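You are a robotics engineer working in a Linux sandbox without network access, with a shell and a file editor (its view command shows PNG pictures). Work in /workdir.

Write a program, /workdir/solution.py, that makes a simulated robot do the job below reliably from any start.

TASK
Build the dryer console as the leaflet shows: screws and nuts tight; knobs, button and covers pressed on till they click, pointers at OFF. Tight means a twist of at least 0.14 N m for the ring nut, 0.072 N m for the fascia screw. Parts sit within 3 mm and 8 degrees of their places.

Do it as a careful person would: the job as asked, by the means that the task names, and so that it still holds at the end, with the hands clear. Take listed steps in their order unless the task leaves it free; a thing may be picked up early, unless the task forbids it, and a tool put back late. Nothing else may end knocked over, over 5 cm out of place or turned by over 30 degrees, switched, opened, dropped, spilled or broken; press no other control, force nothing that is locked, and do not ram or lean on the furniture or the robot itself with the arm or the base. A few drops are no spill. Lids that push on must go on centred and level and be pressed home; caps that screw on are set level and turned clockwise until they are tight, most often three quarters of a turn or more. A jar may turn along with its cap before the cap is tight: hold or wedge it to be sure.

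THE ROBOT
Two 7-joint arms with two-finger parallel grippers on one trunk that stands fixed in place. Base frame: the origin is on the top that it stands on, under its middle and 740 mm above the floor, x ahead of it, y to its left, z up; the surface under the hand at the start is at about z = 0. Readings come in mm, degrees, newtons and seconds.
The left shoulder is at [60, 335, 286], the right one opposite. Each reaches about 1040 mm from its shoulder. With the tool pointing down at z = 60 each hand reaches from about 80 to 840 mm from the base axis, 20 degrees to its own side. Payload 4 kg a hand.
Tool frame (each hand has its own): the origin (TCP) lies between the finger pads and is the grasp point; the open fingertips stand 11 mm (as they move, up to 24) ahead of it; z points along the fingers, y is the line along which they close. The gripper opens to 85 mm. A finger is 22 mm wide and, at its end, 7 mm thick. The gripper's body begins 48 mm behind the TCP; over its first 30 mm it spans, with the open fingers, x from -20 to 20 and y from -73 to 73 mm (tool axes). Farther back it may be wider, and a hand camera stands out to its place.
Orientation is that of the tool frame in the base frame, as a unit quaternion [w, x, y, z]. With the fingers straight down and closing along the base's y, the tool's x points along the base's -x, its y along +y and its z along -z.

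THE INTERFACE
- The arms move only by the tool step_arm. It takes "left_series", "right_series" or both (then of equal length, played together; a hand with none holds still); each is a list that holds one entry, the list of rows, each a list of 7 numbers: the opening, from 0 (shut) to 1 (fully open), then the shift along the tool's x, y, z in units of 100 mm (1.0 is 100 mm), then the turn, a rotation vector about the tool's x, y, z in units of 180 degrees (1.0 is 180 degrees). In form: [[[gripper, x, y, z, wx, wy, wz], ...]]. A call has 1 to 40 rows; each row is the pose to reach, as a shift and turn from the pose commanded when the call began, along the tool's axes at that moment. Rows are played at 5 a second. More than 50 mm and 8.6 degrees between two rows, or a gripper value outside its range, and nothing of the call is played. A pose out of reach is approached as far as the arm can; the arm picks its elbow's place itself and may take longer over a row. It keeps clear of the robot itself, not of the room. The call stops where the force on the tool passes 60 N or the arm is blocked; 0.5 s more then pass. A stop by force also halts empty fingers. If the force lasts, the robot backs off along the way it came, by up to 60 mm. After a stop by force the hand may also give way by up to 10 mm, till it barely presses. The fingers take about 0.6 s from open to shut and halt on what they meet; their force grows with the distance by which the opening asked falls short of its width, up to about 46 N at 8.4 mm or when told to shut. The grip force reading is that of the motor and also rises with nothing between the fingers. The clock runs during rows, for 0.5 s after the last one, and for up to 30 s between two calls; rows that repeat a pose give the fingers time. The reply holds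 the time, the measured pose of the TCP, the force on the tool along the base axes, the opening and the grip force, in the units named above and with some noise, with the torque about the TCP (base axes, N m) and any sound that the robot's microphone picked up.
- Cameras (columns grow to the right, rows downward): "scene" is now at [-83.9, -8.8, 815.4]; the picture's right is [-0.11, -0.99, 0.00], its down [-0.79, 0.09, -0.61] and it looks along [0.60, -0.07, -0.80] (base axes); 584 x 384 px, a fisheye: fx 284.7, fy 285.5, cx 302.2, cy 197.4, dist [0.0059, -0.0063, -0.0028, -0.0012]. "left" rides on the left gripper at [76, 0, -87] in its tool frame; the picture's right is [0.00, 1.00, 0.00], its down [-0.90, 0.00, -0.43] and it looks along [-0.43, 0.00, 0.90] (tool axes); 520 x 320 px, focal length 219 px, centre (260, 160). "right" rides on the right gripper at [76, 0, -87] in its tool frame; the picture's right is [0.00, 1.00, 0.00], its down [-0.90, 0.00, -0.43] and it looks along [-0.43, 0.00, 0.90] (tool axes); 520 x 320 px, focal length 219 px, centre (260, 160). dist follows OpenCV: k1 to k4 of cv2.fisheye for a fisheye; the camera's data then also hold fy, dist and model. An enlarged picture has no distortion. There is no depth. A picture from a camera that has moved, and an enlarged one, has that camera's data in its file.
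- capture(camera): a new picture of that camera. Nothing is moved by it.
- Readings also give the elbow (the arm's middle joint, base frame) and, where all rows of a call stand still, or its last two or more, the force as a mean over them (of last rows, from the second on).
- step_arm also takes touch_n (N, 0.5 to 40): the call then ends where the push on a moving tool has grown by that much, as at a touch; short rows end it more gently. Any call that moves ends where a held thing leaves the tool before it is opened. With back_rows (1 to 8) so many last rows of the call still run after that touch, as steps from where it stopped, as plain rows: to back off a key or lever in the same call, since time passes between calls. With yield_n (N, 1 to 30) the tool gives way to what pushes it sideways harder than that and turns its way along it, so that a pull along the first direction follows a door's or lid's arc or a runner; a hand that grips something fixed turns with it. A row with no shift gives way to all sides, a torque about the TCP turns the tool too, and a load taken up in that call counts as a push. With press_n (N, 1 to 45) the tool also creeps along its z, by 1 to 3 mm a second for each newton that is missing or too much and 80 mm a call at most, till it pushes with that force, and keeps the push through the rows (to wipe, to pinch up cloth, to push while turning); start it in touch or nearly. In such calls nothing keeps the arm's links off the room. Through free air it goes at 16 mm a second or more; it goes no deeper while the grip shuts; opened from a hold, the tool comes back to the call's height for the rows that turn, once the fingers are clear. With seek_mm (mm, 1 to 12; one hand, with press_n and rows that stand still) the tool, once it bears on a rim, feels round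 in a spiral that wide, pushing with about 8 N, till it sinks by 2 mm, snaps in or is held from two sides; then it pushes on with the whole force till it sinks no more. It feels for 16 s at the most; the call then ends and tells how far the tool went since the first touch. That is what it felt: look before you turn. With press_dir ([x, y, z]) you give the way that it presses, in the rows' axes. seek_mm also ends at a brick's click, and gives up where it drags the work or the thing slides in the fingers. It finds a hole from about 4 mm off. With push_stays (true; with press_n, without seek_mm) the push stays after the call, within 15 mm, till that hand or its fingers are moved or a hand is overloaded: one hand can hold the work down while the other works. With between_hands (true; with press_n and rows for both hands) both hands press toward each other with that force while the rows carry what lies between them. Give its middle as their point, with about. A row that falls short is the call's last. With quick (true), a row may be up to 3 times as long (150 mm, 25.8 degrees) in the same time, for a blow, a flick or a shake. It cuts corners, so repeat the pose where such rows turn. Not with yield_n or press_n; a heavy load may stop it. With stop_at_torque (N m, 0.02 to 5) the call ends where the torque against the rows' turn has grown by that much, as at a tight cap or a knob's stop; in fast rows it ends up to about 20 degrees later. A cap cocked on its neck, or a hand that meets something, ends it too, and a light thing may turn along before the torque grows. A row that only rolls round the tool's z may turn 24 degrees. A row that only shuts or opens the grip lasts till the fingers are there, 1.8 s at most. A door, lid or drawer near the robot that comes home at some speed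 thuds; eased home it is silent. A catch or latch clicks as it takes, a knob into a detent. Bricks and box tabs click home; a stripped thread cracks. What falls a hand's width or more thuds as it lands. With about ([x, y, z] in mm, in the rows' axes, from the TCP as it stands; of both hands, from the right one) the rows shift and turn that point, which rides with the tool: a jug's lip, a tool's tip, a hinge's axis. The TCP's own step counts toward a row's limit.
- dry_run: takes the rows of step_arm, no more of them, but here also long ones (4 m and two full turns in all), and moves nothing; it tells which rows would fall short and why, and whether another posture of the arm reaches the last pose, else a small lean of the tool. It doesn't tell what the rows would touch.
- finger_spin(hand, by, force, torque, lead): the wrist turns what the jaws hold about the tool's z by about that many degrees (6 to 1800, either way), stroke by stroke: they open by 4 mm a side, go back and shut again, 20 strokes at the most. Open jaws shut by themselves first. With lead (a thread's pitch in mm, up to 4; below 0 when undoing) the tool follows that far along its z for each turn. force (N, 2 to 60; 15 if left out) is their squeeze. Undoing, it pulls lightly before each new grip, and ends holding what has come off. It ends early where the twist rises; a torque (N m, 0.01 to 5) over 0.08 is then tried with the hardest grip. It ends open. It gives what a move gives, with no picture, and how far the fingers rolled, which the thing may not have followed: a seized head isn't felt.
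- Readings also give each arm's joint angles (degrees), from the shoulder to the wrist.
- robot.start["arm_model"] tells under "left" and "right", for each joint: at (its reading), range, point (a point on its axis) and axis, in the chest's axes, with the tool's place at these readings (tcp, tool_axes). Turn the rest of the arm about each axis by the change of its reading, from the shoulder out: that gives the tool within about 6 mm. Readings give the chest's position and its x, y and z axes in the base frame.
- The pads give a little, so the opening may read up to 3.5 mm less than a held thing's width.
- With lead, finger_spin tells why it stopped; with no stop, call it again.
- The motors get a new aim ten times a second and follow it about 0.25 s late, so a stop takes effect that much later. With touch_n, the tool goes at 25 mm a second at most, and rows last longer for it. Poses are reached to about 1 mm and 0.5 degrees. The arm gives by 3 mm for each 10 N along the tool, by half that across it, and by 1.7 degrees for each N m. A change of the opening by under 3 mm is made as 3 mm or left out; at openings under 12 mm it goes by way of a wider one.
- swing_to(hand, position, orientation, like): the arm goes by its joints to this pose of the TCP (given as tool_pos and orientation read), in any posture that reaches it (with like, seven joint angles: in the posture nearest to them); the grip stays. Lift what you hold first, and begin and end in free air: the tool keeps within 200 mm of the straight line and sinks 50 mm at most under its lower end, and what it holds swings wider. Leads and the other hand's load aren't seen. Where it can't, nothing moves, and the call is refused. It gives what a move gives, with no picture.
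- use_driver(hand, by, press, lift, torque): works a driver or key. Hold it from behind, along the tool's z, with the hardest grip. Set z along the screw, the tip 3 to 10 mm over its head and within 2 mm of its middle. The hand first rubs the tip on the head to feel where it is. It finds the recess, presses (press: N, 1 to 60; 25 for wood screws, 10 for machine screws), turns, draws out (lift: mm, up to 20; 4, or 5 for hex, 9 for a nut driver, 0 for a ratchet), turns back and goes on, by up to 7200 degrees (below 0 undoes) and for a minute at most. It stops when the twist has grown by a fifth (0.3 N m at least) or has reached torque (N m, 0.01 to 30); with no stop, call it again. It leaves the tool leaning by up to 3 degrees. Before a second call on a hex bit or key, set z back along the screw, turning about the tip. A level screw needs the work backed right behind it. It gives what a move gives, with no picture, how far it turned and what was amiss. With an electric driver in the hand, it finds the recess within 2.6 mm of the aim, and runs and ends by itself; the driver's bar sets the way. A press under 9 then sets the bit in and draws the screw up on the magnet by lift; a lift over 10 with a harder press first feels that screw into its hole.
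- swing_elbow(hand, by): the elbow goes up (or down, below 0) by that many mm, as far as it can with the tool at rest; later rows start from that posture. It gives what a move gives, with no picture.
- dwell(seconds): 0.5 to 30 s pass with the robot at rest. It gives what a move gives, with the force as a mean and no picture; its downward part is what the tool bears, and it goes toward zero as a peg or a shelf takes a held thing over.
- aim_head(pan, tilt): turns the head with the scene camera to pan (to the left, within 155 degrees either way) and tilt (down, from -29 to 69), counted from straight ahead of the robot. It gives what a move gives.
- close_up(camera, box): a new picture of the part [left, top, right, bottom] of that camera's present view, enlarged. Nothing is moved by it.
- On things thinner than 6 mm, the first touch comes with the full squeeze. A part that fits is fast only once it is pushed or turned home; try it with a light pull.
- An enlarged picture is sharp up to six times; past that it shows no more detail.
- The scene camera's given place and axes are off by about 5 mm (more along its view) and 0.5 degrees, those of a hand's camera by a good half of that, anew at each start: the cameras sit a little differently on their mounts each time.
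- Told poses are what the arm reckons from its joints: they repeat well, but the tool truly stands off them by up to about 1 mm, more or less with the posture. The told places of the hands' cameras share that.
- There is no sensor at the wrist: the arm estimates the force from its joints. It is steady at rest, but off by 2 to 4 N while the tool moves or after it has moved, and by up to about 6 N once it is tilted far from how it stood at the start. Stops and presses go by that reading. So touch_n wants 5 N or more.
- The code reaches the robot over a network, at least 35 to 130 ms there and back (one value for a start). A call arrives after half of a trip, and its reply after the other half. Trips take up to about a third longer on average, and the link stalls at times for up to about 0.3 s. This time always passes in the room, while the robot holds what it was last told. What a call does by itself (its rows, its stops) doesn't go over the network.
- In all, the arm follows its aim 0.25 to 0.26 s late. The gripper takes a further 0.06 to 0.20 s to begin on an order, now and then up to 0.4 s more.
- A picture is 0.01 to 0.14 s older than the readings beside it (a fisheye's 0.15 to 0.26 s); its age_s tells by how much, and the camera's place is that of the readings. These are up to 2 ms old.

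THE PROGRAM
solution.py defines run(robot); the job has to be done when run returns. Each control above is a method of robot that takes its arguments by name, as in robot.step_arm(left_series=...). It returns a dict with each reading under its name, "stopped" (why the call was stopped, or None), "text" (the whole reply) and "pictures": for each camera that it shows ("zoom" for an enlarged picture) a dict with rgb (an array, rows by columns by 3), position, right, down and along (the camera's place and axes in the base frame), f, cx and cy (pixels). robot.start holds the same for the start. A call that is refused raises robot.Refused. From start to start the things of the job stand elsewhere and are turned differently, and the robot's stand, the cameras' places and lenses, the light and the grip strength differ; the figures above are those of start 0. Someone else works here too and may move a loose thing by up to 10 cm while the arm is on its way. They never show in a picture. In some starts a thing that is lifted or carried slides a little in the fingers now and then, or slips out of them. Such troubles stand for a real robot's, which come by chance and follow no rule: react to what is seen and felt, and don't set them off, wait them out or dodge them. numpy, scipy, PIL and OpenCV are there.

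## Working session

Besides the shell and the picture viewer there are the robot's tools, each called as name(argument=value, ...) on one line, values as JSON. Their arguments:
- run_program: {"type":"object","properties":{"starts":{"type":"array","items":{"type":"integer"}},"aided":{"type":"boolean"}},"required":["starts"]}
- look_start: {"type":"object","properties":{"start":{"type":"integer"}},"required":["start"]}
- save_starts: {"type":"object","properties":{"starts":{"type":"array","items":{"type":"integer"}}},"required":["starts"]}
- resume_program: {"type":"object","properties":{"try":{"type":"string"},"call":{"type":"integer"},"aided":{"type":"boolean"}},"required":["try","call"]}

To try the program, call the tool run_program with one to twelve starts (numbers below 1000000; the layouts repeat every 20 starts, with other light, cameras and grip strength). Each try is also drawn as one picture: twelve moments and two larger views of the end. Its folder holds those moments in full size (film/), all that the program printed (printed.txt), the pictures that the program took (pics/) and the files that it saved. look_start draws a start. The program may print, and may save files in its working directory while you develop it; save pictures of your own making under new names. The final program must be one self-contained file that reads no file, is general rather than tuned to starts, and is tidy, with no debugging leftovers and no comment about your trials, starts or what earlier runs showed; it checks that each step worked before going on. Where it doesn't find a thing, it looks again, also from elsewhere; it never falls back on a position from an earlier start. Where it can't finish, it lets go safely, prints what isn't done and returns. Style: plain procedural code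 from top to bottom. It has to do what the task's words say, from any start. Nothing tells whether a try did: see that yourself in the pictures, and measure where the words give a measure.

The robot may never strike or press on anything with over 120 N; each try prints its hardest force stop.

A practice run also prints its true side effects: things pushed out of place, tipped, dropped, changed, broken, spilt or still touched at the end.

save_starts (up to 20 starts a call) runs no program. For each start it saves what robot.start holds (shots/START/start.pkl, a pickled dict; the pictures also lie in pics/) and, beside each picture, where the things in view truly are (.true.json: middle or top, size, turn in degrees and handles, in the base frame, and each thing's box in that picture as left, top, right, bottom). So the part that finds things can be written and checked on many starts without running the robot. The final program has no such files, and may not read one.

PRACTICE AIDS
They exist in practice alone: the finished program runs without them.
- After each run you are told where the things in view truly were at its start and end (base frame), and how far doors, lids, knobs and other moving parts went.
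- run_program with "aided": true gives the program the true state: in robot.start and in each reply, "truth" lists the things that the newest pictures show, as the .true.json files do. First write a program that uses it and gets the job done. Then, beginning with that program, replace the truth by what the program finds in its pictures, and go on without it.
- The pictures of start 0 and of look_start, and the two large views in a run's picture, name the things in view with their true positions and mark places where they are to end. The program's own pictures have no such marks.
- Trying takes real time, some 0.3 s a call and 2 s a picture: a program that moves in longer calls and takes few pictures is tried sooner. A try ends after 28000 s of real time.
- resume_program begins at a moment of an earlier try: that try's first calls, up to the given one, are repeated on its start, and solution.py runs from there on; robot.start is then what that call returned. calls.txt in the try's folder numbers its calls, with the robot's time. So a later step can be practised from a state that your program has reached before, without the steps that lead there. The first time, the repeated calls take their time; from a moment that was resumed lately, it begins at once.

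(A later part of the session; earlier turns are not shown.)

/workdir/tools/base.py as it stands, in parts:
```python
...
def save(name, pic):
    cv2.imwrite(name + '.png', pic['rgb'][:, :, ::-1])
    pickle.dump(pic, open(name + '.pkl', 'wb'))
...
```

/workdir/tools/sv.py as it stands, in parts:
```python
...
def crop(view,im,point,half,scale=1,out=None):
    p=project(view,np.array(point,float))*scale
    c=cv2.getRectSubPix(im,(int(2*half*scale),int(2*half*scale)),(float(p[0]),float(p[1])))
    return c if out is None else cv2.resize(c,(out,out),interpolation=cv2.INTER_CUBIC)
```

```bash
cd /workdir && md5sum solution.py runs/053_start201/solution.py runs/051_start136/solution.py && python3 - <<'E'
from PIL import Image, ImageDraw
ks=[201,207,213,124,125,126,127,128,129,130,131,132]
for n,part in enumerate((ks[:6],ks[6:])):
    M=Image.new('RGB',(1280,1200))
    for i,k in enumerate(part):
        im=Image.open(f'runs/053_start{k}/film.png').convert('RGB').crop((640,600,1280,1000))
        ImageDraw.Draw(im).text((4,4),str(k),fill=(255,0,0))
        M.paste(im,(640*(i%2),400*(i//2)))
    M.save(f'view/end{n}.png')
E
for k in 201 207 213 124 125 126 127 128 129 130 131 132; do echo $k spins $(grep -c finger_spin runs/053_start$k/calls.txt) twist $(grep -ci twist runs/053_start$k/calls.txt) left-tool $(grep -ci "left the tool" runs/053_start$k/calls.txt); done; grep finger_spin runs/053_start132/calls.txt | cut -c1-200; ls runs/053_start132/film
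```

```text
c8ef3dd5bd9e2d4a091a0d24c4bdb0b0  solution.py
c8ef3dd5bd9e2d4a091a0d24c4bdb0b0  runs/053_start201/solution.py
c8ef3dd5bd9e2d4a091a0d24c4bdb0b0  runs/051_start136/solution.py
201 spins 5 twist 0 left-tool 0
207 spins 5 twist 0 left-tool 0
213 spins 5 twist 0 left-tool 0
124 spins 5 twist 0 left-tool 0
125 spins 5 twist 0 left-tool 0
126 spins 5 twist 0 left-tool 0
127 spins 5 twist 0 left-tool 0
128 spins 5 twist 0 left-tool 0
129 spins 5 twist 0 left-tool 0
130 spins 5 twist 0 left-tool 0
131 spins 5 twist 0 left-tool 0
132 spins 5 twist 0 left-tool 0
251 440.4 s finger_spin
312 613.3 s finger_spin
344 739.9 s finger_spin
392 890.4 s finger_spin
424 1011.2 s finger_spin
00_0s.png
01_51s.png
02_87s.png
03_138s.png
04_214s.png
05_270s.png
06_377s.png
07_489s.png
08_688s.png
09_1011s.png
10_1123s.png
11_1254s.png
```

View /workdir/view/end0.png

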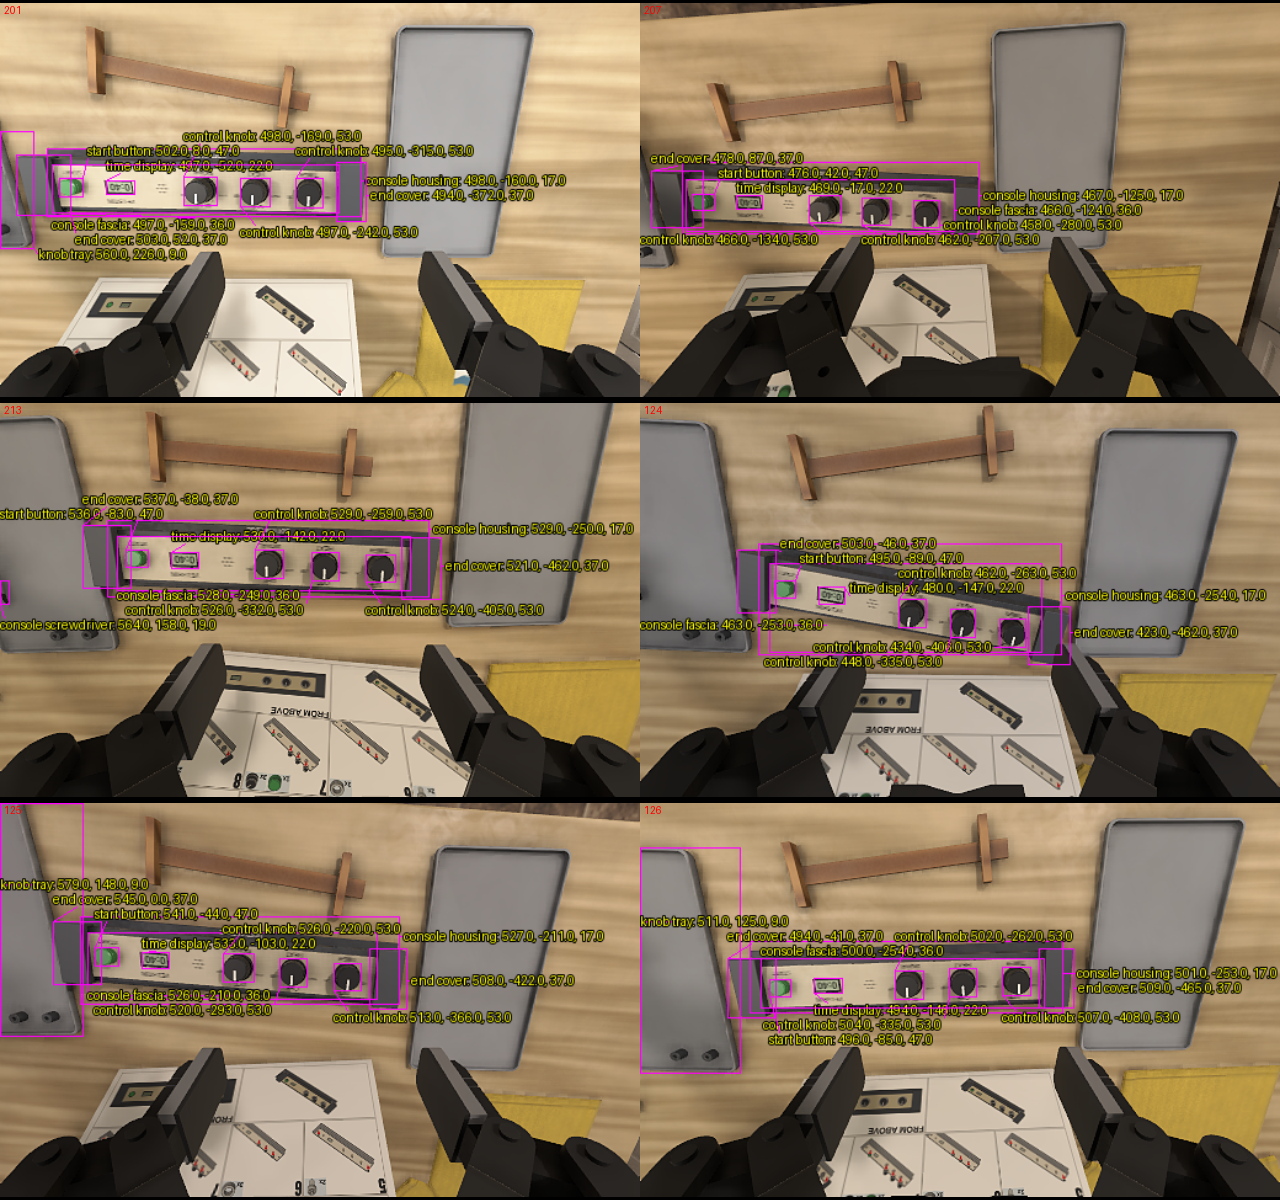

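View /workdir/view/end1.png

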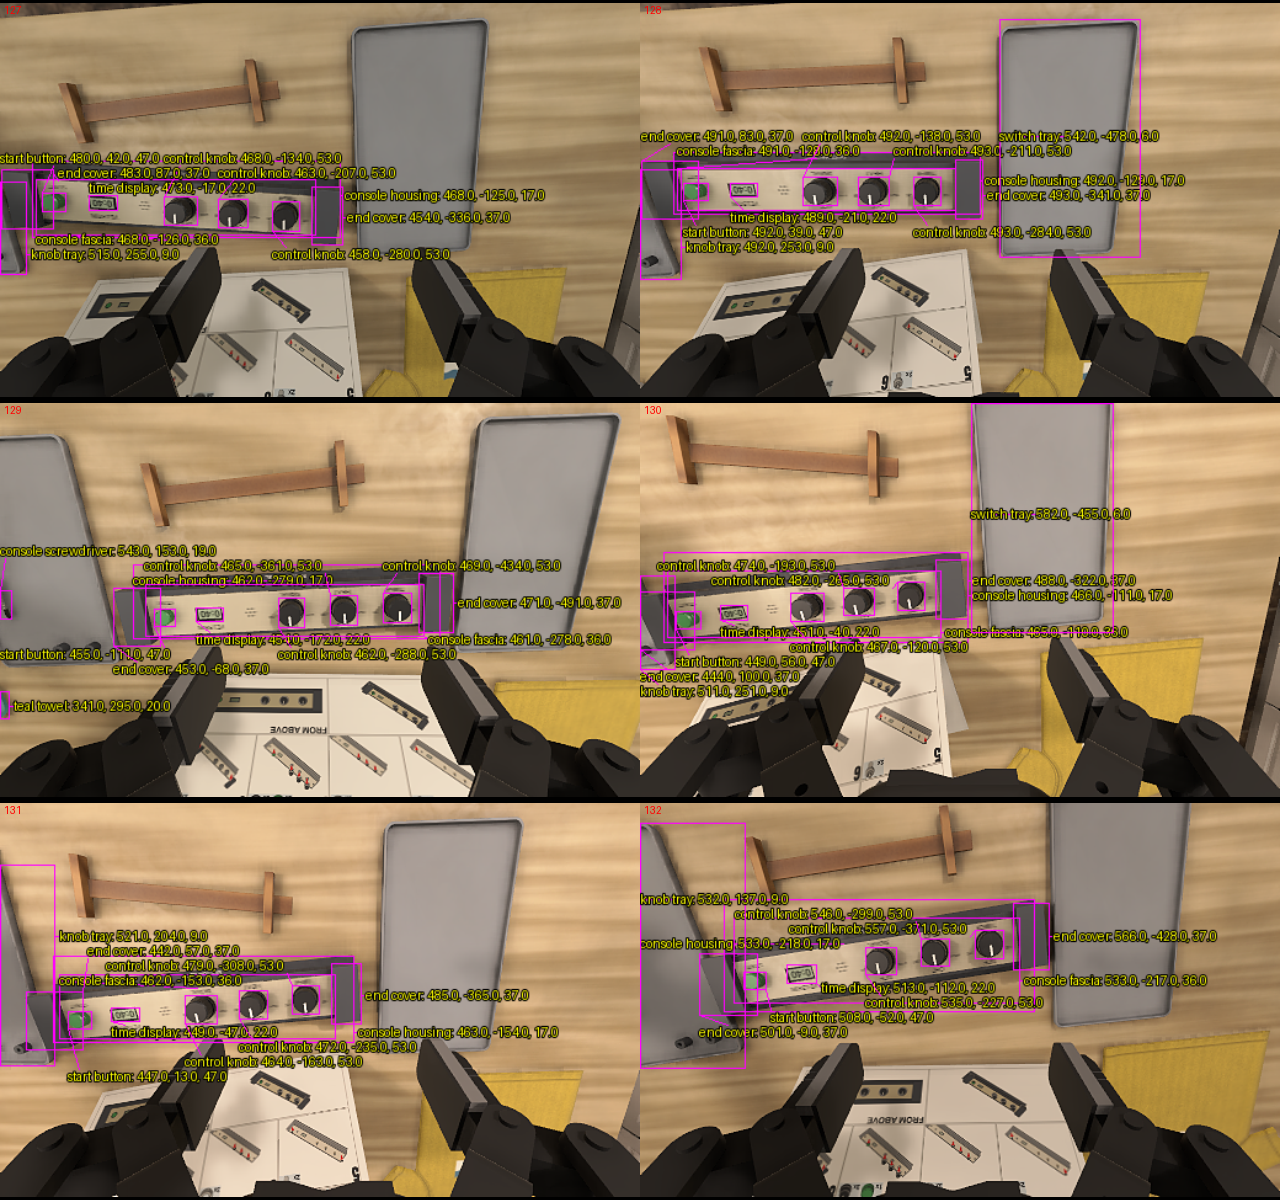

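```bash
cd /workdir && python3 - <<'E'
from PIL import Image
M=Image.new('RGB',(1200,800))
for i,k in enumerate((207,127)):
    im=Image.open(f'runs/053_start{k}/film.png').convert('RGB').crop((880,755,1030,855)).resize((600,400),Image.LANCZOS); M.paste(im,(600*i,0))
    import glob
    f=Image.open(sorted(glob.glob(f'runs/053_start{k}/film/*'))[-1]).convert('RGB'); w,h=f.size
    M.paste(f.crop((int(w*.45),int(h*.52),int(w*.8),int(h*.87))).resize((600,400),Image.LANCZOS),(600*i,400))
M.save('view/a.png')
E
tail -32 runs/053_start207/calls.txt | awk '{printf "%s:%s ", $1,$4}'
```

```text
549:step_arm 550:step_arm 551:step_arm 552:step_arm 553:close_up 554:step_arm 555:step_arm 556:step_arm 557:step_arm 558:step_arm 559:close_up 560:step_arm 561:close_up 562:step_arm 563:step_arm 564:step_arm 565:step_arm 566:close_up 567:step_arm 568:step_arm 569:step_arm 570:step_arm 571:step_arm 572:step_arm 573:step_arm 574:step_arm 575:step_arm 576:step_arm 577:step_arm 578:step_arm 579:step_arm 580:step_arm 
```

View /workdir/view/a.png

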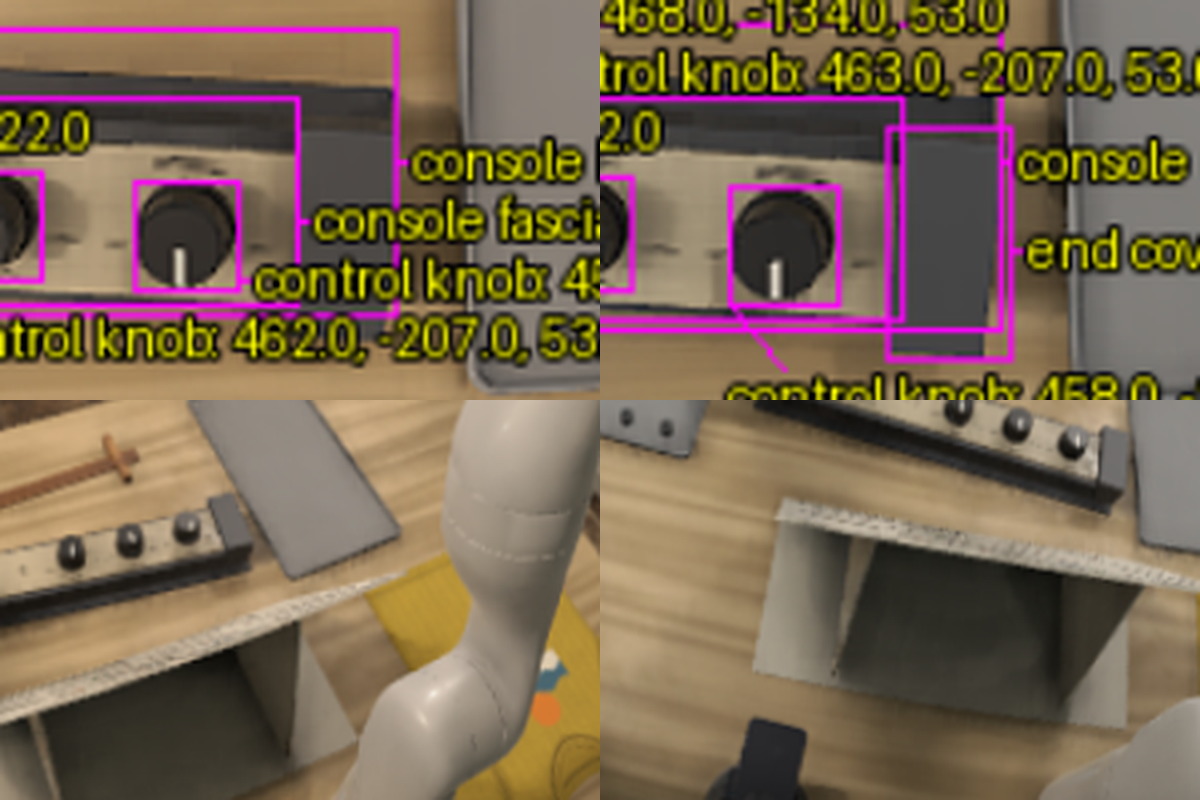

